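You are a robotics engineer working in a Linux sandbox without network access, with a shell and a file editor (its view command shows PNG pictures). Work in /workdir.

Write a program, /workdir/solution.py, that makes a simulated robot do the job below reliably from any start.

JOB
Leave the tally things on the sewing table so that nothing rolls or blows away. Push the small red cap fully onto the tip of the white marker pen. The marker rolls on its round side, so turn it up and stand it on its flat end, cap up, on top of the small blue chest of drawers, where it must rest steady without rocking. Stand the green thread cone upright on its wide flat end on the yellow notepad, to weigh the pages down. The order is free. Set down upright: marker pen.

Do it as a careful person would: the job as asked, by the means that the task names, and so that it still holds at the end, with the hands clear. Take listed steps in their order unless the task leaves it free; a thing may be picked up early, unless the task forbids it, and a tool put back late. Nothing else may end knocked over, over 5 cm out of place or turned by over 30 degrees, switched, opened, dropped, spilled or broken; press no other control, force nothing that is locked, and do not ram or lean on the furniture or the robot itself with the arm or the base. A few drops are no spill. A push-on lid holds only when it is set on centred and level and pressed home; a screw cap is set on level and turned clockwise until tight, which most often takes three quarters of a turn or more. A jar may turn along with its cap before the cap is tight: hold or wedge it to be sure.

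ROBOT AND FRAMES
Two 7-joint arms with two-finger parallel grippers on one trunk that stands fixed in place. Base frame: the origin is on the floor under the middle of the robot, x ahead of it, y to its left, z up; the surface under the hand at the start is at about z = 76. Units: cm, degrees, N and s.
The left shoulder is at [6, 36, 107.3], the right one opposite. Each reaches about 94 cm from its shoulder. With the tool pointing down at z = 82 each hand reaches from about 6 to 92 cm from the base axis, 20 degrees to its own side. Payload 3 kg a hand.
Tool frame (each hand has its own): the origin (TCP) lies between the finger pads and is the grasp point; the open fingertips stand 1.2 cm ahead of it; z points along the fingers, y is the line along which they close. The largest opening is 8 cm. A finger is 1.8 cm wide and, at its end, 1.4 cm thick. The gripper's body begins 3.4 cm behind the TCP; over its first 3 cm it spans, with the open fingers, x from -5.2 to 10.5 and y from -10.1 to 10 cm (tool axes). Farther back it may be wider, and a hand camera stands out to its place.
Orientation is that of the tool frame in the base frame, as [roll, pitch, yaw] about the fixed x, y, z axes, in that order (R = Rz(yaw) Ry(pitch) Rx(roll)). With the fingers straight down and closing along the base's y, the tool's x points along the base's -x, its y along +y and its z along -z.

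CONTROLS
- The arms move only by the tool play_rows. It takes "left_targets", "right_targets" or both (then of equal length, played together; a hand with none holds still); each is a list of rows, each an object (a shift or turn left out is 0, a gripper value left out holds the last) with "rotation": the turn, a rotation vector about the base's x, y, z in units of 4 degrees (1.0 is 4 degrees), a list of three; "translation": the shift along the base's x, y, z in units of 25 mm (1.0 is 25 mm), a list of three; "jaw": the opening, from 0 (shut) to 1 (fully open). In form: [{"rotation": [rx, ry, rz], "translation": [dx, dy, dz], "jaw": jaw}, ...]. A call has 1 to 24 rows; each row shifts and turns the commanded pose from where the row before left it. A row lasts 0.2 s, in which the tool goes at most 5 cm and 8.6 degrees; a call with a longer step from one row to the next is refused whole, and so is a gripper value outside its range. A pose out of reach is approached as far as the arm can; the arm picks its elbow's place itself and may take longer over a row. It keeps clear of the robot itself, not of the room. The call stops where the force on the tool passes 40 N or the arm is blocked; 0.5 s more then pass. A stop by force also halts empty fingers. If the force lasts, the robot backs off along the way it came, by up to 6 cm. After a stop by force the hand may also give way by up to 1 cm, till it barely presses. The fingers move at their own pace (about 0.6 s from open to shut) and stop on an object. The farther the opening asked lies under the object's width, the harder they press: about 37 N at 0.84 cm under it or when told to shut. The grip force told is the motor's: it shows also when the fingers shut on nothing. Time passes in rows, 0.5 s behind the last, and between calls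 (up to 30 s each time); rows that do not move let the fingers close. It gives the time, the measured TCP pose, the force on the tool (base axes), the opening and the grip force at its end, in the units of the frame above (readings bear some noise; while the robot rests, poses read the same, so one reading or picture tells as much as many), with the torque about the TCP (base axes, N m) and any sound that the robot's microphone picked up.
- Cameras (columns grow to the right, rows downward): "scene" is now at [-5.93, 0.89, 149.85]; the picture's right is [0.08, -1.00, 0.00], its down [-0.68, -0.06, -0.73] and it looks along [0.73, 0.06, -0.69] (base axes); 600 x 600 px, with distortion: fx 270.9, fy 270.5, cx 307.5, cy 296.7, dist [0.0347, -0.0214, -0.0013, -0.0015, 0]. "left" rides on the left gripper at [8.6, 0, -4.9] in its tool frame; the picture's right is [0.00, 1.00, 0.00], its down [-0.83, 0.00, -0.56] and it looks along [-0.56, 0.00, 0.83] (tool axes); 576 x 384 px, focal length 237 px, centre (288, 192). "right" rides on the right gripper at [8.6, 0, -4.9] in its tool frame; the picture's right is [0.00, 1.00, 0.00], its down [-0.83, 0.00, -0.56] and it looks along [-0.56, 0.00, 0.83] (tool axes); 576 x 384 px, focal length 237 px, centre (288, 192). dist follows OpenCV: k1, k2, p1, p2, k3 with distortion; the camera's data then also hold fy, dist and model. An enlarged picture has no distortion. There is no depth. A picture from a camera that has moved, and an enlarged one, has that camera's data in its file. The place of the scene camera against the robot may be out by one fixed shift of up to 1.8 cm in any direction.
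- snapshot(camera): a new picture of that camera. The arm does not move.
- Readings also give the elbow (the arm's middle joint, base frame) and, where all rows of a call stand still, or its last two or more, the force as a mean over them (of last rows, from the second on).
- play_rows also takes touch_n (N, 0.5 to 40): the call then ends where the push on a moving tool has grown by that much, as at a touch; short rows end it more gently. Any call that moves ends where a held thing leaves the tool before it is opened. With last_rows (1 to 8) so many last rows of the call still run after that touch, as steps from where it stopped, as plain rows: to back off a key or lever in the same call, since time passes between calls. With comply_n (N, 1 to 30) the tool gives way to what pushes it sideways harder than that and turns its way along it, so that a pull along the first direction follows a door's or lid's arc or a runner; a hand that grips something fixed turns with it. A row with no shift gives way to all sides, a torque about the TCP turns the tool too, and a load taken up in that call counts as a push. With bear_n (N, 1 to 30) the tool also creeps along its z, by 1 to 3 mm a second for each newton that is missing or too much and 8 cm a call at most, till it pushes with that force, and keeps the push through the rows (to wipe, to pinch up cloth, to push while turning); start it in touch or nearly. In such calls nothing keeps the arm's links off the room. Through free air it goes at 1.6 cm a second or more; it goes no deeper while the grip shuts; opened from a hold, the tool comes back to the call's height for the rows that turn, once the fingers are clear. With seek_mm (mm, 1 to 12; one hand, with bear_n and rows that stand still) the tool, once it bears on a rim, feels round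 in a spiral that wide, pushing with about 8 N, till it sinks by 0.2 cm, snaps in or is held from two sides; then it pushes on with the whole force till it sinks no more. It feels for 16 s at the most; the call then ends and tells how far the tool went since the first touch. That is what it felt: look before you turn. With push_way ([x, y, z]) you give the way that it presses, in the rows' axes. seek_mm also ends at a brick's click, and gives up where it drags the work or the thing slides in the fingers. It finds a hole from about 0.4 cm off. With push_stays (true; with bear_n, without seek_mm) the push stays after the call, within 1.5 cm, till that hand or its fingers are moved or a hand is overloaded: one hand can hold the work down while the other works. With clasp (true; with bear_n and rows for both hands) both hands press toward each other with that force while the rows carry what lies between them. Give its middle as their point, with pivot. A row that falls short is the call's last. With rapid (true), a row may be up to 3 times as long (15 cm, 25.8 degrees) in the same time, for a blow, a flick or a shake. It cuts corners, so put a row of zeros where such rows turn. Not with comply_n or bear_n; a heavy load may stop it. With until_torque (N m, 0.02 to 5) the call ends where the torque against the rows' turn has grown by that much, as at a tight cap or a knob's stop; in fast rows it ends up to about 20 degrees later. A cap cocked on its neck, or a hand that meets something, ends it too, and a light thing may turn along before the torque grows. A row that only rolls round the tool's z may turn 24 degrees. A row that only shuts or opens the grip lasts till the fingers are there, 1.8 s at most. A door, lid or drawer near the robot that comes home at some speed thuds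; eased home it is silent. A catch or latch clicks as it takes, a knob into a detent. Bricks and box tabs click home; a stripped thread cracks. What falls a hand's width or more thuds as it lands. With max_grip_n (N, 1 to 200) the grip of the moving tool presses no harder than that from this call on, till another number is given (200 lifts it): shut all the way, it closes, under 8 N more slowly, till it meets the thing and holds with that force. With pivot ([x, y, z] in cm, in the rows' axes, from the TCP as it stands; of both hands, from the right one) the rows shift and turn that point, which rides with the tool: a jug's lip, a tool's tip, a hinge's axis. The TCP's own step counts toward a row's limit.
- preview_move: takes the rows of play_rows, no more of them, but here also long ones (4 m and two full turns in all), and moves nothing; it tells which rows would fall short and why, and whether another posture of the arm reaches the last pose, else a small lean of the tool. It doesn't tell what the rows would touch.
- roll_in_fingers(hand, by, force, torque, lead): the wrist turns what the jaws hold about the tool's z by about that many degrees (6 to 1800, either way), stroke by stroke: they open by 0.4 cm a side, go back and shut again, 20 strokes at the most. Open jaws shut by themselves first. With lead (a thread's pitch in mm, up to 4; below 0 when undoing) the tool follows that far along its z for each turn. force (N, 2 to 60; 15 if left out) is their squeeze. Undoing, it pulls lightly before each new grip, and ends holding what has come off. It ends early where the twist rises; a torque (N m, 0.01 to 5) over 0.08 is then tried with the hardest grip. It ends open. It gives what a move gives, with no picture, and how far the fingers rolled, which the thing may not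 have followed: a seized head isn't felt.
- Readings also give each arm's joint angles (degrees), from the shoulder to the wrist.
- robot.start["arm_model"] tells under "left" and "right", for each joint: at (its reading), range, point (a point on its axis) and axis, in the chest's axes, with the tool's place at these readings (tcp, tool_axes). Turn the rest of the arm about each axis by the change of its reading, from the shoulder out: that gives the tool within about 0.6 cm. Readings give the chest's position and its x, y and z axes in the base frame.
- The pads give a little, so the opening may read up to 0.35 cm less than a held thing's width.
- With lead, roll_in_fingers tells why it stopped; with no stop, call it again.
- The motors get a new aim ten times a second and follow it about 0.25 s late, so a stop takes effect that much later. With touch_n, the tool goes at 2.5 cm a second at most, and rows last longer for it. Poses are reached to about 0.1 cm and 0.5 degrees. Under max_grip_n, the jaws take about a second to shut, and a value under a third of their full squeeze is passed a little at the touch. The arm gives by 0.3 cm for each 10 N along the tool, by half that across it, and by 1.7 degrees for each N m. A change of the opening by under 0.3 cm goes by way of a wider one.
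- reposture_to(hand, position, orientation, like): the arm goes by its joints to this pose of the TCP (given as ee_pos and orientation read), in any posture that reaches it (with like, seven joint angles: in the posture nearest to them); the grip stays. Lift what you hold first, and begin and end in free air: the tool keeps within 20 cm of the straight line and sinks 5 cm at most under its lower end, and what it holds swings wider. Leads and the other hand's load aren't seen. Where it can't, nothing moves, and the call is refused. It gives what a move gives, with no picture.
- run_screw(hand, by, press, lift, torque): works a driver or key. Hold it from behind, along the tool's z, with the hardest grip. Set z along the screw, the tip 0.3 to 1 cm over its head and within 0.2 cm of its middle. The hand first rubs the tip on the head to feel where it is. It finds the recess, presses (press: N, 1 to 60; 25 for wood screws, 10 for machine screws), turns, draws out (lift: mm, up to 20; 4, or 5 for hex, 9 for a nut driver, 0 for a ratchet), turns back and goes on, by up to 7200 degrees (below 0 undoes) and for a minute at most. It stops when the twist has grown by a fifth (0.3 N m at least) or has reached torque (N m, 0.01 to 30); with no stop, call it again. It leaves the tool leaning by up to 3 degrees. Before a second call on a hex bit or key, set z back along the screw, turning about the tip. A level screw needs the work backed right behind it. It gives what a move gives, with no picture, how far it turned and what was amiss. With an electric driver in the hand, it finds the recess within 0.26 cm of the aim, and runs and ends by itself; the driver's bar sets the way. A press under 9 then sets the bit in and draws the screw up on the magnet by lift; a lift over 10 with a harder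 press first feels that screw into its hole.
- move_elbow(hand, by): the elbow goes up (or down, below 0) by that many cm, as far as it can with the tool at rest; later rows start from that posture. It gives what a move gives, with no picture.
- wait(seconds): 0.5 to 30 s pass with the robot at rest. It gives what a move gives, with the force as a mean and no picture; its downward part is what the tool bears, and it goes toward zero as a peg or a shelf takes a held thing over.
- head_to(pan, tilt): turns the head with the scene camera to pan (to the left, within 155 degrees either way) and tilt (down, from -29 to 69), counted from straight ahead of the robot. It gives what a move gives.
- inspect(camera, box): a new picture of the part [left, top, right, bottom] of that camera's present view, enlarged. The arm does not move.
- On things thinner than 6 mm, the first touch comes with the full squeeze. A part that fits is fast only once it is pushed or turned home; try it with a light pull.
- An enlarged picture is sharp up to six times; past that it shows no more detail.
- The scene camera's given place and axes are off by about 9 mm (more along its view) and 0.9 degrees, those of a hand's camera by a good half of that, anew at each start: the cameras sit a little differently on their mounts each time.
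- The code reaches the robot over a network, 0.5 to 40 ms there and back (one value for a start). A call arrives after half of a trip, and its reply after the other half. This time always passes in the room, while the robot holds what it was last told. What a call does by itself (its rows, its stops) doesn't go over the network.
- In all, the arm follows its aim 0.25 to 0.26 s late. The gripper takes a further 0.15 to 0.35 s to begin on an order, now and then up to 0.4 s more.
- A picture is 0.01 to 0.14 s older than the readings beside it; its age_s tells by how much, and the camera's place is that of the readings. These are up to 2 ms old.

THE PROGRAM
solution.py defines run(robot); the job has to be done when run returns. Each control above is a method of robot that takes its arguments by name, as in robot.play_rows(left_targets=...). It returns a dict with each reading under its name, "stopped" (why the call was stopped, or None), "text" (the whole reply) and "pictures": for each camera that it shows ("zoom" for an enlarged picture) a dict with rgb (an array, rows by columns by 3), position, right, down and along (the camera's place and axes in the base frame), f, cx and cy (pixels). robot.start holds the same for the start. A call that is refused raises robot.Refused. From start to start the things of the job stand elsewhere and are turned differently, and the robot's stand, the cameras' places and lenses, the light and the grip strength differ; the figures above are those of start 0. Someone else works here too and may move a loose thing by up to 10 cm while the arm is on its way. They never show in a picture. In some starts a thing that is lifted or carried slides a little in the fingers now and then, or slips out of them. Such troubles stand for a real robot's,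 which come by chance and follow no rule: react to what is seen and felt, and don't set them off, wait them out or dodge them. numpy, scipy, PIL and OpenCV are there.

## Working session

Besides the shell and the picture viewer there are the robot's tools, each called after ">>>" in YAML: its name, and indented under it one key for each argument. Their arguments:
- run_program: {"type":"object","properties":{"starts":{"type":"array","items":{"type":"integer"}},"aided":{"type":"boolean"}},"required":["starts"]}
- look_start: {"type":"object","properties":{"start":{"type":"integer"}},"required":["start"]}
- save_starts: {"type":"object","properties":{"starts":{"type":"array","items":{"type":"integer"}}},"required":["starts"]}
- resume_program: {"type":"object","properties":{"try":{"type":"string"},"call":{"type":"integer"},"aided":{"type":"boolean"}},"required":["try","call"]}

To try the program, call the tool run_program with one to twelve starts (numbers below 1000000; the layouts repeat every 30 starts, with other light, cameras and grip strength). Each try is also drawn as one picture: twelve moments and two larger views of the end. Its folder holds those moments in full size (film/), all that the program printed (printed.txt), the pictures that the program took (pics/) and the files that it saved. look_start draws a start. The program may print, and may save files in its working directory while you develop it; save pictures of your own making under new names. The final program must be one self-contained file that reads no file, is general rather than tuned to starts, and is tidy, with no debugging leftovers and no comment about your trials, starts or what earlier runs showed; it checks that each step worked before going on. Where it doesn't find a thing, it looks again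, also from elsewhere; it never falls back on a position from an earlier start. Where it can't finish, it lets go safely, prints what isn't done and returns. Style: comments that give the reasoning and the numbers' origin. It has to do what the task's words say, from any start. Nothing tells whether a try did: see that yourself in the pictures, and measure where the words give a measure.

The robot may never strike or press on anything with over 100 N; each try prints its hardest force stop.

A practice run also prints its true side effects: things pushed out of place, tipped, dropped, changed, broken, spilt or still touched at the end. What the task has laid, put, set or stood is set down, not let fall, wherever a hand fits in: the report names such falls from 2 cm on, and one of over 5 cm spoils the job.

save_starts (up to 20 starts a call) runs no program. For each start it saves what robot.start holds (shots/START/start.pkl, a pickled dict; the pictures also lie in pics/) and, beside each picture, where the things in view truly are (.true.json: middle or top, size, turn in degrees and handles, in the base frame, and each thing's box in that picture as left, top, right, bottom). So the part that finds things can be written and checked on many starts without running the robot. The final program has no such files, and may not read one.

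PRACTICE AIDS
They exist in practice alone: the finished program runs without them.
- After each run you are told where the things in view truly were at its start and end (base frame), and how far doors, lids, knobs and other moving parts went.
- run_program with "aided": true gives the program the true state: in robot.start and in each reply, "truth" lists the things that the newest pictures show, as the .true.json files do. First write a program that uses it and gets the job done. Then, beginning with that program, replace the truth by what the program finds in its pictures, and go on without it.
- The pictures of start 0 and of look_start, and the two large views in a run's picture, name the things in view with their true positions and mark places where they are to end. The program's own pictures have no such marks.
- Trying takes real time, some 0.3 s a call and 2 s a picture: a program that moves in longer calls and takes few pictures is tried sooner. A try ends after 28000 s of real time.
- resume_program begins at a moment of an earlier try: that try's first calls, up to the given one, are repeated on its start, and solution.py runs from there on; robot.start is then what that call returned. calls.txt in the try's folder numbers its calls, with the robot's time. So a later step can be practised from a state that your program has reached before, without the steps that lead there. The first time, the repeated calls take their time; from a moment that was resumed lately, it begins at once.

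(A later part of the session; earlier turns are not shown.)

```bash
cd /workdir && wc -l src/*.py && cat build.sh && cat src/a_head.py
```

```text
  168 src/a_head.py
  361 src/b_see.py
  310 src/c_move.py
  577 src/d_job.py
    8 src/x_hand.py
   78 src/z_dev.py
 1502 total
#!/bin/bash
cd /workdir
if [ "$1" = final ]; then cat src/a_head.py src/b_see.py src/c_move.py src/d_job.py > solution.py
else cat src/a_head.py src/b_see.py src/c_move.py src/d_job.py src/z_dev.py $1 > solution.py; fi
python3 -c "import ast;ast.parse(open('solution.py').read())"
"""Stand the green cone on the notepad, cap the marker and stand it on the chest of drawers.

The marker is first stood on the table, so that one hand can put the cap on from above and
press it home against the table. It is then lifted by its cap on to the chest.

Each round of work begins with a look and does whatever is still missing. A thing that was
moved or has slipped is therefore simply found and taken again.

Units are cm, degrees and N. A pose is a 4x4 matrix; a tool pose that the arm is sent to is a
"stance" [x, y, z, heading, roll, tilt]. Shapes were measured in enlarged hand-camera pictures.
"""
from contextlib import suppress
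from dataclasses import dataclass

import cv2
import numpy as np
from scipy.ndimage import map_coordinates
from scipy.optimize import minimize
from scipy.spatial.distance import cdist
from scipy.spatial.transform import Rotation

HANDS = ("left", "right")
UP = np.array([0.0, 0.0, 1.0])
TABLE_Z = 76.0
TABLE_HALF_WIDTH = 40.0
WORK_DEPTH = 62.0           # the loose things are sought this far in from the table's front edge


class Trouble(Exception):
    """A step did not work; the message says what was seen or felt."""


class Slid(Trouble):
    """The opening changed while a thing was carried."""


class Missing(Trouble):
    """A search of the whole table did not find a thing."""


# ---------------------------------------------------------------------------------- geometry

def pose(at=(0, 0, 0), axes="Z", *angles):
    """The pose at a point, turned about its own axes in the order given."""
    matrix = np.eye(4)
    matrix[:3, 3] = at
    for axis, angle in zip(axes, np.radians(angles)):
        i, j = {"X": (1, 2), "Y": (2, 0), "Z": (0, 1)}[axis]
        turn = np.eye(4)
        turn[i, i] = turn[j, j] = np.cos(angle)
        turn[j, i], turn[i, j] = np.sin(angle), -np.sin(angle)
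        matrix = matrix @ turn
    return matrix


def moved(matrix, points):
    return np.asarray(points, float) @ matrix[:3, :3].T + matrix[:3, 3]


def local(matrix, points):
    return (np.asarray(points, float) - matrix[:3, 3]) @ matrix[:3, :3]


def heading_of(vector):
    return np.degrees(np.arctan2(vector[1], vector[0]))


def lathe(*profile):
    """Corner points of a convex round body from its (height, radius) profile."""
    angle = np.linspace(0, 2 * np.pi, 24, endpoint=False)
    return np.vstack([np.c_[r * np.cos(angle), r * np.sin(angle), np.full(24, z)] for z, r in profile])


def block(xs, ys, zs):
    return np.array([(x, y, z) for x in xs for y in ys for z in zs], float)


def surroundings(points, matrix, margin):
    """Points of a thing, moved to its pose and spread by a margin to all sides."""
    return (moved(matrix, points)[:, None] + block(*[(-margin, margin)] * 3)).reshape(-1, 3)


@dataclass(frozen=True)
class Prism:
    """An obstacle: a rectangle with rounded corners, drawn out along z. Covers box and cylinder."""
    centre: tuple
    half: tuple
    radius: float = 0.0

    def distance(self, points):
        beyond = np.abs(points - self.centre) - self.half
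        flat = np.hypot(*np.moveaxis(np.maximum(beyond[..., :2], 0), -1, 0))
        flat += np.minimum(beyond[..., :2].max(-1), 0) - self.radius
        high = beyond[..., 2]
        return np.hypot(np.maximum(flat, 0), np.maximum(high, 0)) + np.minimum(np.maximum(flat, high), 0)

    def corners(self):
        if self.radius:
            return lathe((-self.half[2], self.radius), (self.half[2], self.radius)) + self.centre
        return block(*[(-half, half) for half in self.half]) + self.centre


def post(x, y, low, high, radius):
    return Prism((x, y, (low + high) / 2), (0, 0, (high - low) / 2), radius)


def crate(xs, ys, zs):
    limits = np.array([xs, ys, zs], float)
    return Prism(tuple(limits.mean(1)), tuple(np.diff(limits)[:, 0] / 2))


# ------------------------------------------------------------------------------------ things

@dataclass(frozen=True, eq=False)
class Shape:
    """A kind of thing. Its origin is the middle of the face it stands on, z runs up its axis."""
    name: str
    colour: str
    coloured: list          # convex parts that show this colour
    plain: list             # its other convex parts
    prisms: list
    height: float
    lying: tuple = None     # on its side: height of the origin, and lean of the axis from upright
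    spins: tuple = (0,)     # turns about its axis from which a fit is begun
    glossy: tuple = ()      # flat faces that glare may turn white

    @property
    def middle(self):
        """The point of the axis in the middle of the coloured parts."""
        heights = self.coloured[0][:, 2]
        return UP * (heights.min() + heights.max()) / 2


RADIUS = 0.9                # of both barrel and cap
BARREL_TOP = 8.75           # the cap's mouth comes to rest here when it is home
NECK_TOP = 11.25            # a cap that misses the neck stands on it at this height
CAP_HEIGHT = 4.7
BARREL = lathe((0, RADIUS), (BARREL_TOP, RADIUS))
CAP_TOP = lathe((CAP_HEIGHT, 0.74))
CAP_PARTS = [lathe((0, RADIUS), (4.48, RADIUS), (CAP_HEIGHT, 0.74)),
             block((0.85, 1.25), (-0.17, 0.17), (0.8, 4.33))]       # the clip marks the cap's x

PEN = Shape("marker pen", "red",
            [lathe((BARREL_TOP, 0.55), (10.8, 0.55), (11.3, 0.3)), lathe((11.3, 0.18), (11.9, 0.18), (12.2, 0.02))],
            [BARREL], [post(0, 0, 0, 12.2, RADIUS)], 12.2, (RADIUS, 90))
CAP = Shape("cap", "red", CAP_PARTS, [], [post(0, 0, 0, CAP_HEIGHT, 1.1)], CAP_HEIGHT,
            (RADIUS, 90), (60, 180, 300), (CAP_TOP,))
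CAPPED = Shape("capped marker", "red", [part + UP * BARREL_TOP for part in CAP_PARTS], [BARREL],
               [post(0, 0, 0, 13.45, 1.1)], BARREL_TOP + CAP_HEIGHT, (RADIUS, 90), (60, 180, 300),
               (CAP_TOP + UP * BARREL_TOP,))
CONE = Shape("green cone", "green", [lathe((0.5, 3.3), (10.3, 2.37), (10.7, 1.3))],
             [lathe((10.7, 1.2), (12, 1.2))], [post(0, 0, 0, 5, 3.4), post(0, 0, 5, 8, 2.9), post(0, 0, 8, 10.5, 2.5), post(0, 0, 0, 12, 1.2)], 12.0, (3.38, 95.5))
PAD = Shape("notepad", "yellow", [block((-10.5, 10.5), (-13.7, 13.7), (0.4, 0.8))], [],
            [crate((-10.5, 10.5), (-13.7, 13.7), (0, 0.8))], 0.8, None, (0, 45, 90, 135))
CHEST = Shape("chest of drawers", "slate", [block((-8, 8), (-9, 9), (0, 12.2))], [],
              [crate((-8, 8), (-9, 9), (0, 12.2)), crate((-10.8, 10.8), (-4, 4), (0, 8.6))],  # with handles
              12.2, None, (0, 30, 60, 90, 120, 150))

# The fixed fittings, from the middle of the table's front edge (x inward, y to the left).
FITTINGS = [post(14.5, -4, 0, 53, 1.0),                             # pole of the thread stand
            crate((4, 26), (-5, -3), (49.5, 51.5)),                 # its cross arm
            post(7.5, -4, 0, 7.2, 5.0), post(7.5, -4, 0, 14.2, 0.6),   # empty plate and spindle
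            post(21.5, -4, 0, 7.2, 5.0), post(21.5, -4, 0, 19.2, 3.4),  # plate with the red cone
            crate((35, 90), (13, 27), (0, 25)), crate((40, 52), (15, 24), (0, 31)),  # sewing machine
            crate((47, 68), (-7, 0), (0, 7))]                       # brush
RED_CONE = post(21.5, -4, 6, 19, 4.6)       # with 1.3 cm to spare for an error in the table's place
```

```bash
cd /workdir && cat src/b_see.py
```

```text
# ------------------------------------------------------------------------------------ seeing

# The hand camera on the tool as built: columns are the picture's right, down and line of view.
CAMERA_MOUNT = np.array([[0, -0.8265, -0.563, 8.6], [1, 0, 0, 0], [0, -0.563, 0.8265, -4.9], [0, 0, 0, 1]])
# Corners of the dark face that a finger pad turns to the camera; y counts from the gripping face.
PAD_FACE = np.array([[0.94, 0.89, 1.02], [0.7, 0.02, 1.18], [0.94, 0, -0.52], [1.0, 0.91, -0.55]])
FINGER_PARTS = [block((-1.0, 1.0), (-0.03, 1.45), (-1.0, 1.25)),
                np.vstack([block((-1.0, 1.05), (0, 1.5), (-0.6,)), block((-1.1, 1.1), (0.2, 3.0), (-3.6,))])]


def finger_points(points, opening):
    """The same points on both fingers, in the tool frame."""
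    return [(points + (0, opening / 2, 0)) * (1, side, 1) for side in (1, -1)]


def calibrate_mount(picture, opening):
    """Find where a hand camera really sits (up to 1.3 cm off) from the two pads in its picture.

    Returns the mount and how well the pads' outlines were matched, from 0 to 1.
    """
    grey = np.log(cv2.GaussianBlur(picture["rgb"].astype(np.float32).mean(2), (0, 0), 0.8) + 8)
    slopes = [cv2.Sobel(grey, cv2.CV_32F, 1 - k, k) / 8 for k in (0, 1)]

    def pixels(seen):
        return seen[..., :2] / seen[..., 2:] * picture["f"] + (picture["cx"], picture["cy"])

    points, normals = [], []
    for face in finger_points(PAD_FACE, opening):
        corners = pixels(local(CAMERA_MOUNT, face))
        for i in range(4):
            normal = (corners[i] - corners[i - 1])[::-1] * (1, -1)
            normal *= np.sign(normal @ (corners[i] - corners.mean(0))) / np.linalg.norm(normal)
            points.append(np.linspace(face[i - 1], face[i], 12)[1:-1])
            normals.append(np.tile(normal, (10, 1)))
    points, normals = local(CAMERA_MOUNT, np.vstack(points)), np.vstack(normals)

    def contrast(seen):
        # The face is darker than all around it; tanh keeps one strong edge from deciding alone.
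        at = np.moveaxis(pixels(seen)[..., ::-1] - 0.5, -1, 0)
        rise = sum(map_coordinates(slopes[k], at, order=1) * normals[:, k] for k in (0, 1))
        return np.tanh(rise / 0.12).mean(-1)

    across = np.arange(-1.2, 1.21, 0.06)
    shifts = np.stack(np.meshgrid(across, across, np.arange(-1.68, 1.7, 0.12)), -1).reshape(-1, 3)
    first = np.r_[shifts[contrast(points - shifts[:, None]).argmax()], 0]
    simplex = first + np.vstack([np.zeros(4), np.diag([0.05, 0.05, 0.05, 0.5])])
    result = minimize(lambda x: -contrast(local(pose(x[:3], "Z", x[3]), points)), first, method="Nelder-Mead",
                      options={"initial_simplex": simplex, "xatol": 2e-3, "fatol": 1e-4})
    return CAMERA_MOUNT @ pose(result.x[:3], "Z", result.x[3]), -result.fun


def white_gains(picture):
    """Gains that take out a camera's colour cast: most of what is bright here is grey or white."""
    pixels = picture["rgb"][::4, ::4].reshape(-1, 3).astype(np.float32)
    top, low = pixels.max(1), pixels.min(1)
    grey = pixels[(top < 245) & (low > 70) & (low > 0.7 * top)]
    return np.median(grey[:, 1:2] / grey, 0) if len(grey) > 50 else np.ones(3, np.float32)


class View:
    """A picture with its camera's pose, and the fingers and held thing that stand in its way."""

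    def __init__(self, picture, camera, gains, in_hand=()):
        self.camera, self.in_hand = camera, list(in_hand)
        self.f, self.centre = picture["f"], np.array([picture["cx"], picture["cy"]])
        rgb = picture["rgb"]
        if picture.get("dist") is not None:
            lens = np.array([[self.f, 0, self.centre[0]], [0, self.f, self.centre[1]], [0, 0, 1]])
            rgb = cv2.undistort(rgb, lens, np.array(picture["dist"], float))
        self.image = cv2.GaussianBlur(rgb.astype(np.float32) * gains, (0, 0), 0.8).astype(np.float32)
        self.size = np.array(rgb.shape[1::-1])
        self.masks = {}

    def project(self, points):
        seen = local(self.camera, points)
        return seen[..., :2] / np.maximum(seen[..., 2:], 0.5) * self.f + self.centre

    def depth(self, point):
        return local(self.camera, point)[..., 2]

    def hit(self, pixels, height):
        """Where the rays through pixels meet a level plane (far away, if they never do)."""
        flat = (np.asarray(pixels, float) - self.centre) / self.f
        rays = np.concatenate([flat, np.ones_like(flat[..., :1])], -1) @ self.camera[:3, :3].T
        return self.camera[:3, 3] + rays * (height - self.camera[2, 3]) / np.minimum(rays[..., 2:], -1e-3)

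    def paint(self, parts):
        canvas = np.zeros(self.size[::-1], np.uint8)
        for part in parts:
            if self.depth(part).max() > 1:
                hull = cv2.convexHull(np.clip(self.project(part) - 0.5, -2e4, 2e4).astype(np.float32))
                cv2.fillConvexPoly(canvas, np.round(hull * 16).astype(np.int32), 1, shift=4)
        return canvas > 0

    def mask(self, colour):
        """Pixels of a colour. Shares of the brightness are used, so that shade does not matter."""
        if colour not in self.masks:
            r, g, b = np.moveaxis(self.image, -1, 0)
            if colour == "red":
                strength = r - np.maximum(g, b)
                gate = strength > np.maximum(0.25 * r, 12)
            elif colour == "green":
                strength = g - np.maximum(r, b)
                gate = strength > np.maximum(0.15 * g, 6)
            elif colour == "yellow":
                strength = np.minimum(r, g) - b
                gate = (strength > 0.14 * g) & (g > 0.88 * r) & (g > 70)
            else:   # slate: its green lies half way from red to blue, that of the blue crate near red
                strength = b - r
                gate = (strength > 8 + 0.035 * b) & (g - r > 0.3 * strength) & (g - r < 0.75 * strength)
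            # A blurred edge lies where the colour has fallen to half of what it is just inside.
            inside = cv2.dilate(np.where(gate, strength, 0), np.ones((5, 5)))
            self.masks[colour] = (inside > 0) & (strength > 0.5 * inside)
        return self.masks[colour]

    def outside(self, parts, pixels):
        """Signed distance in pixels from the joint outline of convex parts."""
        distances = []
        for part in parts:
            hull = cv2.convexHull(self.project(part).astype(np.float32))[:, 0].astype(float)
            normals = (np.roll(hull, -1, 0) - hull)[:, ::-1] * (1, -1)
            normals /= np.maximum(np.linalg.norm(normals, axis=1, keepdims=True), 1e-9)
            distances.append((pixels @ normals.T - (normals * hull).sum(1)).max(1))
        return np.min(distances, 0)


# What other things do to a pixel: nothing, put the same colour behind it, or hide it.
CLEAR, ALIKE, HIDDEN = range(3)


def outline(mask, cover):
    """Points on the edge of a mask, leaving out those that other things may have made."""
    free = cv2.dilate(cover, np.ones((5, 5))) == CLEAR
    rows, columns = np.nonzero((mask[1:] != mask[:-1]) & free[1:])
    level = np.c_[columns + 0.5, rows + 1.0]
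    rows, columns = np.nonzero((mask[:, 1:] != mask[:, :-1]) & free[:, 1:])
    return np.vstack([level, np.c_[columns + 1.0, rows + 0.5]])


def fit(view, shape, points, pose_of, first, spread, slack=0.5):
    """Move a model until its outline runs through the points; returns its pose.

    pose_of turns parameters into a pose, and spread is how far each is expected from first.
    The tolerance narrows from slack times the thing's width, so that edges of other things drop
    out. Points inside the outline count less, as glare and unknown things in front make such edges.
    """
    def distances(x):
        matrix = pose_of(x)
        beyond = view.outside([moved(matrix, part) for part in shape.coloured], points)
        for part in [*shape.glossy, *shape.plain]:      # the colour also ends where these begin
            rim = -view.outside([moved(matrix, part)], points)
            beyond = np.where(np.abs(rim) < np.abs(beyond), rim, beyond)
        return beyond

    x, spread = np.array(first, float), np.array(spread, float)
    width = np.ptp(view.project(moved(pose_of(x), np.vstack(shape.coloured))), axis=0).min()
    points = points[::len(points) // 200 + 1]
    for tolerance in np.geomspace(max(slack * width, 3), max(0.015 * width, 1.5), 12) if len(points) >= 10 else ():
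        now = distances(x)
        slopes = np.array([distances(x + step) - now for step in np.diag(spread * 0.004)]).T / 0.004
        # Neighbouring points err together, so all of them count as some 60 separate ones.
        weights = np.where(now < 0, 0.6, 1) / (1 + (now / tolerance) ** 2) ** 2 * 60 / len(points) / tolerance ** 2
        stiffness = slopes.T @ (weights[:, None] * slopes) + np.eye(len(x))
        x -= spread * np.linalg.solve(stiffness, slopes.T @ (weights * now) + (x - first) / spread)
    return pose_of(x)


def misfit(view, shape, matrix, cover):
    """Share of a thing's area, at this pose, on which picture and model disagree; infinite if unseen."""
    parts = [moved(matrix, part) for part in shape.coloured]
    if view.depth(parts[0]).min() < 1:
        return np.inf
    camera, heights = local(matrix, view.camera[:3, 3])[2], shape.coloured[0][:, 2]
    in_front = [part for part in shape.plain
                if (camera < heights.min() if part[:, 2].mean() < heights.min() else camera > heights.max())]
    seen = (cover != HIDDEN) & ~view.paint([moved(matrix, part) for part in in_front])
    model, mask = view.paint(parts) & seen, view.mask(shape.colour) & seen
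    whole = cv2.contourArea(cv2.convexHull(view.project(parts[0]).astype(np.float32)))
    if model.sum() < max(0.3 * whole, 8):
        return np.inf
    labels = cv2.connectedComponents(mask.astype(np.uint8))[1]
    spill = np.isin(labels, np.unique(labels[model & mask])) & ~model & (cover == CLEAR)
    gaps = model & ~mask
    # Glare leaves holes in the colour, and so do the chest's grey drawer fronts.
    excused = (0.5 * gaps.sum() if shape is CHEST else
               0.9 * (gaps & view.paint([moved(matrix, face) for face in shape.glossy])).sum())
    # What is half hidden is easier to match wrongly.
    doubt = 0.2 * max(1 - (model & (cover == CLEAR)).sum() / whole, 0)
    return (spill.sum() + gaps.sum() - excused) / model.sum() + doubt


def best(results):
    """The (misfit, pose) with the least misfit."""
    return min(results, key=lambda result: result[0], default=(np.inf, None))


def find_table(views):
    """The pose of the middle of the table's front edge, from its bright rim against the floor."""
    points, inward, weights = [], [], []
    for view in views:
        grey = cv2.GaussianBlur(view.image.min(2), (0, 0), 1.0)
        level = (np.log(grey + 10) * 45).astype(np.uint8)
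        rows, columns = np.nonzero(cv2.Canny(level, 40, 70) & (cv2.dilate(grey, np.ones((7, 7))) > 95))
        along = np.c_[cv2.Sobel(grey, cv2.CV_32F, 0, 1)[rows, columns], -cv2.Sobel(grey, cv2.CV_32F, 1, 0)[rows, columns]]
        pixels = np.c_[columns, rows] + 0.5
        at = view.hit(pixels, TABLE_Z)[:, :2]
        along = view.hit(pixels + along / (np.hypot(*along.T)[:, None] + 1e-6), TABLE_Z)[:, :2] - at
        near = np.hypot(*at.T) < 140
        points.append(at[near])
        inward.append((along[:, ::-1] * (1, -1) / (np.hypot(*along.T)[:, None] + 1e-9))[near])
        # The scene camera's place is known three times worse than that of a hand's.
        weights.append(np.full(near.sum(), 1.0 if view.in_hand else 0.3))
    points, inward, weights = np.vstack(points), np.vstack(inward), np.concatenate(weights)

    def vote(offsets, chosen, low, high):
        edges = np.arange(low, high, 0.5)
        votes = np.convolve(np.histogram(offsets[chosen], edges, weights=weights[chosen])[0], [1, 2, 2, 2, 1], "same") / 2
        return votes.max(), edges[votes.argmax()] + 0.25

    results = []
    for yaw in np.arange(-120, 120, 0.5):
        axes = pose((0, 0, 0), "Z", yaw)[:2, :2]
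        (x, y), (to_x, to_y) = (points @ axes).T, (inward @ axes).T
        front_votes, front = vote(x, to_x > 0.97, 25, 85)
        side_votes, middle = vote(y + np.sign(to_y) * TABLE_HALF_WIDTH, (np.abs(to_y) > 0.97) & (x > front), -30, 30)
        results.append((np.sqrt(front_votes * side_votes), yaw, front, middle))
    votes, yaw, front, middle = max(results)
    # Both a front and a side edge must have shown over some 40 pixels.
    return pose((0, 0, TABLE_Z), "Z", yaw) @ pose((front, middle, 0)) if votes > 40 else None


def stands(matrix):
    return matrix[2, 2] > 0.9


class Scene:
    """What is known of the table and of where the loose things are."""

    def __init__(self, table):
        self.table = table
        self.things = {}
        self.last_seen = {}     # where to look first for a thing that has gone

    def forget(self, shape):
        self.last_seen[shape] = self.things.pop(shape)[:3, 3]

    def on_table(self, point, margin=0.0):
        x, y, _ = local(self.table, point)
        return margin < x < WORK_DEPTH and abs(y) < TABLE_HALF_WIDTH - margin

    def over(self, base, point, margin=0.0):
        """Whether a point lies over the chest or the pad, that far in from its edge."""
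        return base in self.things and bool(
            (np.abs(local(self.things[base], point)[:2]) < np.array(base.prisms[0].half[:2]) - margin).all())

    def bases(self, point):
        """Those of chest and pad that lie under a point."""
        return [base for base in (CHEST, PAD) if self.over(base, point) and point[2] > TABLE_Z + base.height - 0.5]

    def floor(self, point):
        """Height of the surface that something at this point rests on."""
        return TABLE_Z + max((base.height for base in self.bases(point)), default=0)

    def obstacles(self, skip=()):
        return [(self.table, FITTINGS)] + [(matrix, shape.prisms) for shape, matrix in self.things.items()
                                           if shape not in skip]

    def cover(self, view, shape, point, held=False):
        """What the known things do to each pixel, for a thing at this point."""
        solids = [moved(self.table, prism.corners()) for prism in FITTINGS]
        alike = [moved(self.table, RED_CONE.corners())] if shape.colour == "red" else []
        for other, matrix in self.things.items():
            if other not in (shape, PAD) and not self.over(other, point):
                solids += [moved(matrix, part) for part in other.coloured + other.plain]
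                if other.colour == shape.colour:
                    alike += [surroundings(part, matrix, 0.2) for part in other.coloured]
        eye = view.camera[:3, 3]
        nearer = [solid for solid in solids if not held and
                  (shape is PAD or np.hypot(*(solid.mean(0) - eye)[:2]) < np.hypot(*(point - eye)[:2]))]
        return np.where(view.paint(view.in_hand + nearer), HIDDEN, ALIKE * view.paint(alike)).astype(np.uint8)

    def agreement(self, view, shape):
        """The misfit of a thing at the place where it is thought to be."""
        matrix = self.things[shape]
        return misfit(view, shape, matrix, self.cover(view, shape, moved(matrix, shape.middle)))

    def patches(self, view, shape):
        """Where patches of the right colour and size lie, as (point, height of the surface under it)."""
        mask = view.mask(shape.colour) & ~view.paint(view.in_hand)
        _, _, stats, centres = cv2.connectedComponentsWithStats(mask.astype(np.uint8))
        size = np.ptp(shape.coloured[0], axis=0)
        broadside = size.prod() / size.min()
        rises = [shape.middle[2]] + ([shape.lying[0]] if shape.lying else [])
        found = []
        for area, centre in zip(stats[1:, cv2.CC_STAT_AREA], centres[1:] + 0.5):
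            for floor in (TABLE_Z, TABLE_Z + PAD.height, TABLE_Z + CHEST.height) if shape.lying else (TABLE_Z,):
                points = [view.hit(centre, floor + rise) for rise in rises]
                # Seen end on or half hidden it is much smaller, and the chest shows up to three faces.
                points = [point for point in points if self.on_table(point, -3)
                          and (not shape.lying or self.floor(point) == floor)
                          and area >= 8 and 0.12 < area * (view.depth(point) / view.f) ** 2 / broadside < 2.5]
                found += [(point, floor) for point in points[:1]]
        return found

    def match(self, view, shape, point, floor):
        """The best (misfit, pose) for a thing that rests on the floor given and shows at this point."""
        cover = self.cover(view, shape, point)
        reach = 1.3 * np.ptp(shape.coloured[0], axis=0).max() * view.f / view.depth(point)
        points = outline(view.mask(shape.colour), cover)
        points = points[np.linalg.norm(points - view.project(point), axis=1) < reach]
        # A guess is (lying, heading, spin, slack, handicap).
        guesses = [(False, 0, spin, 0.5, 0.01) for spin in shape.spins]
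        guesses += [(True, heading, spin, 0.5, 0.01) for heading in range(0, 360, 60) for spin in shape.spins if shape.lying]
        if shape in self.things:
            # The known pose wins a tie: a clip before or behind the cap does not show in its outline.
            known = self.things[shape]
            if stands(known):
                guesses.append((False, 0, heading_of(known[:3, 0]), 0.15, 0))
            else:
                guesses.append((True, heading_of(known[:3, 2]), heading_of(known[2, :2] * (-1, 1)), 0.15, 0))
        results = []
        for lying, heading, spin, slack, handicap in guesses if len(points) >= 10 else ():
            rise, lean = shape.lying if lying else (0, 0)
            height = floor + rise + shape.middle[2] * np.cos(np.radians(lean))
            at = view.hit(view.project(point), height)

            def pose_of(x):
                return pose((x[0], x[1], height), "ZYZ", x[2], lean, x[3]) @ pose(-shape.middle)

            if height < view.camera[2, 3] - 1:
                matrix = fit(view, shape, points, pose_of, (*at[:2], heading, spin), (5, 5, 40 if lying else 1e-3, 40), slack)
                if self.on_table(moved(matrix, shape.middle), -3):
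                    # From afar a thing can look the same lying and standing; standing is the safer guess.
                    results.append((misfit(view, shape, matrix, cover) + handicap + lying * 0.002 * view.depth(at), matrix))
        return best(results)

    def match_held(self, view, shape, tool, hold):
        """The best (misfit, hold) for a thing in the fingers that was last seen at this hold.

        Flat pads let a thing slide down along them and turn about the line of the grip, but hardly
        otherwise. Such a slip is believed only where it explains the picture clearly better.
        """
        cover = self.cover(view, shape, moved(tool @ hold, shape.middle), held=True)
        points = outline(view.mask(shape.colour), cover)
        down = -UP @ tool[:3, :3] * (1, 0, 1)

        def result(slide, turn, spread, slack):
            def pose_of(x):
                return tool @ pose(x[:3], "YXZ", *x[3:6]) @ hold @ pose((0, 0, 0), "Z", x[6])

            first = (*(slide * down), turn, 0, 0, 0)
            near = view.outside([surroundings(np.vstack(shape.coloured), pose_of(first), 1.0)], points) < 0
            matrix = fit(view, shape, points[near], pose_of, first, spread, slack)
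            return misfit(view, shape, matrix, cover), np.linalg.inv(tool) @ matrix

        error, kept = result(0, 0, (0.15, 0.1, 0.15, 0.7, 0.5, 0.5, 15), 0.15)
        slips = [result(slide, turn, (1, 0.1, 1, 15, 0.5, 0.5, 15), 0.4)
                 for slide in (0, 1, 2.5) for turn in (0, -20, 20) if error > 0.04]
        return best([(error, kept)] + [(1.2 * more + 0.03, slipped) for more, slipped in slips])
```

```bash
cd /workdir && cat src/c_move.py
```

```text
# ------------------------------------------------------------------------------------ moving

def tool_pose(stance):
    """At heading 0 and tilt 0 the fingers point down and the camera is on the robot's side.

    A positive tilt raises the camera. The heading is not wrapped: it follows the last joint.
    """
    return pose(stance[:3], "ZXY", stance[3], stance[4], stance[5] + 180)


def tool_turns(stances):
    angles = stances[..., 3:].reshape(-1, 3) + (0, 0, 180)
    return Rotation.from_euler("ZXY", angles, degrees=True).as_matrix().reshape(stances.shape[:-1] + (3, 3))


def stance_of(matrix, near):
    heading, roll, tilt = Rotation.from_matrix(matrix[:3, :3] * (-1, 1, -1)).as_euler("ZXY", degrees=True)
    return np.r_[matrix[:3, 3], near + (heading - near + 180) % 360 - 180, roll, tilt]


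def shifted(stances, shift):
    return stances + np.concatenate([shift, np.zeros_like(shift)], -1)


def drawn_back(stances, distance):
    return shifted(stances, -distance * tool_turns(stances)[..., 2])


def upright(hold, foot, heading):
    """The stance at which a thing, at the pose hold in the tool, stands upright on the point foot."""
    x, y, z = hold[:3, 2] * (-1, 1, -1)
    stance = np.array([0, 0, 0, heading, np.degrees(np.arcsin(y)), np.degrees(np.arctan2(-x, z))])
    return shifted(stance, foot - moved(tool_pose(stance), hold[:3, 3]))


def subdivide(paths, cm, degrees):
    """Paths (..., waypoint, 6) in steps no longer than given, without their first points."""
    pieces = []
    for start, end in zip(np.moveaxis(paths, -2, 0)[:-1], np.moveaxis(paths, -2, 0)[1:]):
        change = end - start
        longest = max(np.linalg.norm(change[..., :3], axis=-1).max() / cm,
                      np.linalg.norm(change[..., 3:], axis=-1).max() / degrees)
        count = int(np.ceil(longest - 1e-6))
        pieces += [start + change * (i + 1) / count for i in range(count)]
    return np.stack(pieces or [paths[..., -1, :]], -2)


# Balls (x, y, z, radius) that fill out the hand in the tool frame, as the other hand's camera shows it.
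HAND_BALLS = np.array(
    [(0, y, -5.9, 2.5) for y in np.linspace(-7.8, 7.8, 9)]                  # the slim, wide body
    + [(x, y, -4.7, 1.3) for x in (-0.9, 0.9) for y in (-8.9, 8.9)]
    + [(-3.7, 0, -6, 2.0), (-3.7, 0, -7.5, 2.0)]                            # a block on its back
    + [(9.2, 0, -6, 2.0), (6.8, 0, -7.5, 1.2), (4.5, 0, -8.5, 1.2)]         # the camera on its stalk
    + [(0, y, -8.5, 3.0) for y in np.linspace(-7.4, 7.4, 6)]
    + [(0, y, -13, 3.4) for y in (-6.6, 6.6)]                               # knob and cable
    + [(0, 0, z, 5.3) for z in (-14, -18, -22, -26)])                       # the wrist
FINGER_BALLS = np.array([(0, 0.7, 0.3, 1.0), (0, 0.9, -1.2, 1.1), (0, 1.5, -2.8, 1.5)])
# Balls on the forearm: how far back from the wrist, how far toward its side plate, radius.
FOREARM_BALLS = np.array([(0, 0, 6), (0, 8, 5), (6, 8, 4.5), (12, 7.5, 4.5), (19, 4, 5.5), (26, 0, 6.3),
                          (32, 0, 6.5), (39, 0, 7.5)])


class Chain:
    """One arm's joints, worked out for many postures at once."""

    def __init__(self, model, chest, plate_side):
        self.points, self.axes = moved(chest, model["point"]), np.array(model["axis"]) @ chest[:3, :3].T
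        self.tcp, self.tool = moved(chest, model["tcp"]), chest[:3, :3] @ np.array(model["tool_axes"]).T
        self.at, self.limits, self.plate_side = np.array(model["at"]), np.array(model["range"]), plate_side

    def forward(self, joints):
        """The tool's place and axes, and a point and the axis of each joint."""
        turn, shift, points, axes = np.eye(3)[None], np.zeros((len(joints), 3)), [], []
        for point, axis, angle in zip(self.points, self.axes, np.radians(joints - self.at).T[..., None, None]):
            cross = np.cross(np.eye(3), axis)
            points.append(turn @ point + shift)
            turn = turn @ (np.eye(3) + np.sin(angle) * cross + (1 - np.cos(angle)) * cross @ cross)
            axes.append(turn @ axis)
            shift = points[-1] - turn @ point
        return turn @ self.tcp + shift, turn @ self.tool, np.stack(points, 1), np.stack(axes, 1)

    def forearm(self, points, axes):
        back = axes[:, 4] * np.sign(((points[:, 3] - points[:, 4]) * axes[:, 4]).sum(1, keepdims=True))
        return (points[:, None, 4] + back[:, None] * FOREARM_BALLS[:, :1]
                + self.plate_side * axes[:, None, 5] * FOREARM_BALLS[:, 1:2])

    def follow(self, joints, steps):
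        """Joint angles, miss in cm and forearm balls at each step of paths (path, step, 6).

        Like the robot, this takes the least joint motion that does each step.
        """
        angles, misses, forearms = [], [], []
        for place, turn in zip(np.moveaxis(steps[..., :3], 1, 0), np.moveaxis(tool_turns(steps), 1, 0)):
            for last in (False, False, False, True):
                tcp, tool, points, axes = self.forward(joints)
                # 30 cm of shift weigh as much as a radian of turn.
                error = np.c_[(place - tcp) / 30, np.cross(tool, turn, axis=1).sum(2) / 2]
                if not last:
                    rates = np.concatenate([np.cross(axes, tcp[:, None] - points) / 30, axes], 2)
                    pull = np.linalg.solve(rates.transpose(0, 2, 1) @ rates + 1e-3 * np.eye(6), error[..., None])
                    joints = joints + np.degrees(rates @ pull)[..., 0]
            angles.append(joints)
            misses.append(30 * np.linalg.norm(error, axis=1))
            forearms.append(self.forearm(points, axes))
        return np.stack(angles, 1), np.stack(misses, 1), np.stack(forearms, 1)


class Link:
    """The robot, with its latest readings."""

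    def __init__(self, robot):
        self.robot, self.readings = robot, dict(robot.start)

    def call(self, name, **arguments):
        try:
            reply = getattr(self.robot, name)(**arguments)
        except self.robot.Refused as refusal:
            raise Trouble(f"the robot refused {name}: {refusal}") from None
        self.readings.update(reply)
        return reply


class Arm:
    """One arm with its gripper and camera."""

    LEAST_ROOM = 0.4        # cm; things are placed to about 0.3 cm
    LEAST_MARGIN = 5.0      # degrees; at a joint's limit the robot swings its elbow far out

    def __init__(self, name, link):
        self.name, self.link = name, link
        start = link.readings
        chest = np.eye(4)
        chest[:3] = np.c_[np.transpose(start["chest axes"]), start["chest position"]]
        self.chain = Chain(start["arm_model"][name], chest, -1 if name == "left" else 1)
        self.home = self.aim = stance_of(self.pose, 0)
        self.gains = white_gains(start["pictures"][name])
        self.mount, self.mount_quality = calibrate_mount(start["pictures"][name], self.opening)
        self.load = self.hold = None    # the shape that is held, and its pose in the tool frame
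        self.scene = self.other = None

    def reading(self, key):
        return np.array(self.link.readings[f"{self.name}_{key}"], float)

    @property
    def pose(self):
        return pose(self.reading("ee_pos"), "ZYX", *self.reading("orientation")[::-1])

    @property
    def stance(self):
        return stance_of(self.pose, self.aim[3])

    @property
    def opening(self):
        return float(self.reading("opening"))

    # Pictures

    def view_of(self, picture, with_load=True):
        parts = [finger for part in FINGER_PARTS for finger in finger_points(part, self.opening)]
        if self.load and with_load:
            parts += [moved(self.hold, part) for part in self.load.coloured + self.load.plain]
        return View(picture, self.pose @ self.mount, self.gains, [moved(self.pose, part) for part in parts])

    def snapshot(self):
        return self.link.call("snapshot", camera=self.name)["pictures"][self.name]

    def close_up(self, points):
        """An enlarged picture that takes in these points."""
        lens = self.link.robot.start["pictures"][self.name]
        size = np.array(lens["rgb"].shape[1::-1])
        seen = local(self.pose @ self.mount, points)
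        pixels = np.clip(seen[:, :2] / np.maximum(seen[:, 2:], 1) * lens["f"] + (lens["cx"], lens["cy"]), 0, size)
        # A box of the picture's own proportions; past six times an enlargement shows no more.
        box = np.floor(size * np.clip((np.ptp(pixels, axis=0) / size).max(), 1 / 6, 1))
        corner = np.clip(np.round((pixels.min(0) + pixels.max(0) - box) / 2), 0, size - box)
        reply = self.link.call("inspect", camera=self.name, box=[int(edge) for edge in (*corner, *(corner + box))])
        return reply["pictures"]["zoom"]

    # Planning

    def balls(self):
        """Middles and radii of the balls that fill out this arm as it stands."""
        _, _, points, axes = self.chain.forward(self.reading("joint angles")[None])
        return (np.vstack([moved(self.pose, HAND_BALLS[:, :3]), self.chain.forearm(points, axes)[0]]),
                np.r_[HAND_BALLS[:, 3], FOREARM_BALLS[:, 2]])

    def room(self, centres, radii, obstacles, floor):
        """The least gap between balls (..., ball, 3) and the obstacles, the floor and the other arm."""
        gaps = centres[..., 2] - floor
        for matrix, prisms in obstacles:
            inside = local(matrix, centres)
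            for prism in prisms:
                gaps = np.minimum(gaps, prism.distance(inside))
        # The robot keeps its arms a few cm apart, and would leave the path to do so.
        others, other_radii = self.other.balls()
        apart = cdist(centres.reshape(-1, 3), others) - other_radii - 4
        return (np.minimum(gaps, apart.min(1).reshape(gaps.shape)) - radii).min(-1)

    def cost(self, paths, joints, opening, obstacles, load=None, floor=None, ends_only=False):
        """What speaks against each path (path, waypoint, 6), and the joint angles at its end.

        The cost is infinite where a path is out of reach or blocked. load is a held (shape, hold).
        With a floor given the hand is at work there, and only the fingers may come down to it.
        ends_only is for looking ahead, where the way between two stances is chosen later.
        """
        steps = subdivide(paths, *((8, 18) if ends_only else (2, 8)))
        checked = slice(-1, None) if ends_only else slice(None)
        tips = np.vstack(finger_points(FINGER_BALLS[:, :3], opening))
        tip_radii = np.tile(FINGER_BALLS[:, 3], 2)
        if load:
            shape, hold = load
            radius = shape.prisms[0].radius
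            axis = np.outer(np.linspace(radius, shape.height - radius, 7), UP)
            tips, tip_radii = np.vstack([tips, moved(hold, axis)]), np.r_[tip_radii, np.full(7, radius)]
        turns, places = np.swapaxes(tool_turns(steps[:, checked]), -1, -2), steps[:, checked, None, :3]
        room = np.minimum(self.room(HAND_BALLS[:, :3] @ turns + places, HAND_BALLS[:, 3], obstacles, floor or TABLE_Z),
                          self.room(tips @ turns + places, tip_radii, obstacles, 0 if floor else TABLE_Z))
        costs, joints = np.full(len(paths), np.inf), np.broadcast_to(joints, (len(paths), 7)).copy()
        free = np.flatnonzero(room.min(1) > self.LEAST_ROOM)
        if len(free):
            angles, misses, forearms = self.chain.follow(joints[free], steps[free])
            room = np.minimum(room[free], self.room(forearms[:, checked], FOREARM_BALLS[:, 2], obstacles, TABLE_Z))
            margin = np.minimum(angles - self.chain.limits[:, 0], self.chain.limits[:, 1] - angles).min(2)
            # The arm loses a way to move when it is stretched (elbow under 27 degrees) or the wrist is straight.
            margin = np.minimum(margin, angles[..., 3] - 27)
            straight = np.exp(-(angles[..., 5] / 10) ** 2)
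            crowding = 30 * np.exp(-np.abs(room) / 1.2) + (30 * np.exp(-np.abs(margin) / 8) + 6 * straight)[:, checked]
            swing = np.abs(np.diff(angles, axis=1, prepend=joints[free, None])).max(2).sum(1)
            allowed = (room.min(1) > self.LEAST_ROOM) & (margin.min(1) > self.LEAST_MARGIN) & (misses.max(1) < 0.5)
            costs[free] = np.where(allowed, crowding.max(1) + crowding.mean(1) + swing / 40, np.inf)
            joints[free] = angles[:, -1]
        return costs, joints

    def route(self, goal, opening):
        """The best way to a stance: straight, or up, across (perhaps nearer the robot) and down."""
        start = self.aim
        paths = [np.linspace(start, goal, 5)]
        for rise in (0, 4, 9, 15, 23):
            up, down = start.copy(), goal.copy()
            up[2] = down[2] = max(start[2], goal[2]) + rise
            for inward in (0, 12, 24):
                for turned in (0.5, 0, 1):
                    between = shifted((up + down) / 2, -inward * self.scene.table[:3, 0])
                    between[3:] = up[3:] + turned * (down - up)[3:]
                    paths.append([start, up, between, down, goal])
        paths = np.array(paths)
        load = self.load and (self.load, self.hold)
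        costs = np.linalg.norm(np.diff(paths[..., :3], axis=1), axis=2).sum(1) / 12
        if load:    # a thing that slips should have a short fall, and the table under it
            costs += paths[..., 2].mean(1) / 2 + [8 * (not self.scene.on_table(path[2, :3], 4)) for path in paths]
        # The short ways are tried first, as one of them mostly does.
        for batch in np.array_split(np.argsort(costs), [4, 16]):
            against = self.cost(paths[batch], self.reading("joint angles"), opening, self.scene.obstacles(), load)[0]
            if np.isfinite(against).any():
                return paths[batch[np.argmin(against + costs[batch])]][1:]
        return None

    # Moving

    def play(self, stances, opening=None, cm=3.0, degrees=7.0, **options):
        """Go through stances on straight lines; returns why the robot stopped early, or None."""
        steps = subdivide(np.vstack([self.aim, stances]), cm, degrees)
        turns = Rotation.from_matrix(tool_turns(np.vstack([self.aim, steps])))
        # Rows count shifts in 2.5 cm and turns in 4 degrees, and the jaw in its full 8 cm.
        rows = [{"translation": (shift / 2.5).tolist(), "rotation": (turn / 4).tolist()} for shift, turn in
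                zip(np.diff(steps[:, :3], axis=0, prepend=self.aim[None, :3]),
                    (turns[1:] * turns[:-1].inv()).as_rotvec(degrees=True))]
        if opening is not None:
            rows[0]["jaw"] = opening / 8
        # A load that slides down drags over the table, so it is felt for after every 4.5 cm.
        count = int(np.clip(4.5 / cm, 1, 24)) if self.load else 24
        for first in range(0, len(rows), count):
            before = self.opening
            reply = self.link.call("play_rows", **{self.name + "_targets": rows[first:first + count]}, **options)
            self.aim = steps[:first + count][-1]
            off = self.stance - self.aim
            # The robot counts on from its aim, but from where it is after a stop or a miss.
            if reply["stopped"] or np.linalg.norm(off[:3]) > 0.3 or np.linalg.norm(off[3:]) > 1.2:
                self.aim = self.stance
            if self.load and before - self.opening > 0.15:
                raise Slid(f"the {self.load.name} slid in the fingers")
            if reply["stopped"]:
                return reply["stopped"]
            if np.linalg.norm(off[:3]) > 1.5 or np.linalg.norm(off[3:]) > 5:
                raise Trouble(f"the {self.name} hand fell short by {np.linalg.norm(off[:3]):.1f} cm")
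        return None

    def go(self, stances, opening=None, **options):
        """Like play, for a move on which nothing should be met."""
        stopped = self.play(stances, opening, **options)
        if stopped:
            raise Trouble(f"the {self.name} hand was stopped: {stopped}")

    def travel(self, goals, opening=None):
        """Go to the first of the goals to which there is a free way, and return its index."""
        for rise in (0, 4, 4):      # a hand that is hemmed in may get free by going straight up
            if rise:
                self.go([shifted(self.aim, UP * rise)], cm=0.5, touch_n=4)
            for index, goal in enumerate(goals):
                path = self.route(goal, max(self.opening, opening or 0))
                if path is not None:
                    self.go(path, opening, cm=1.5 if self.load else 3.0)
                    return index
        raise Trouble(f"there is no free way for the {self.name} hand")

    def grip(self, opening, **options):
        """Open or shut the fingers; the further rows give them time to get there."""
        self.link.call("play_rows", **{self.name + "_targets": [{"jaw": opening / 8}, {}, {}]}, **options)
```

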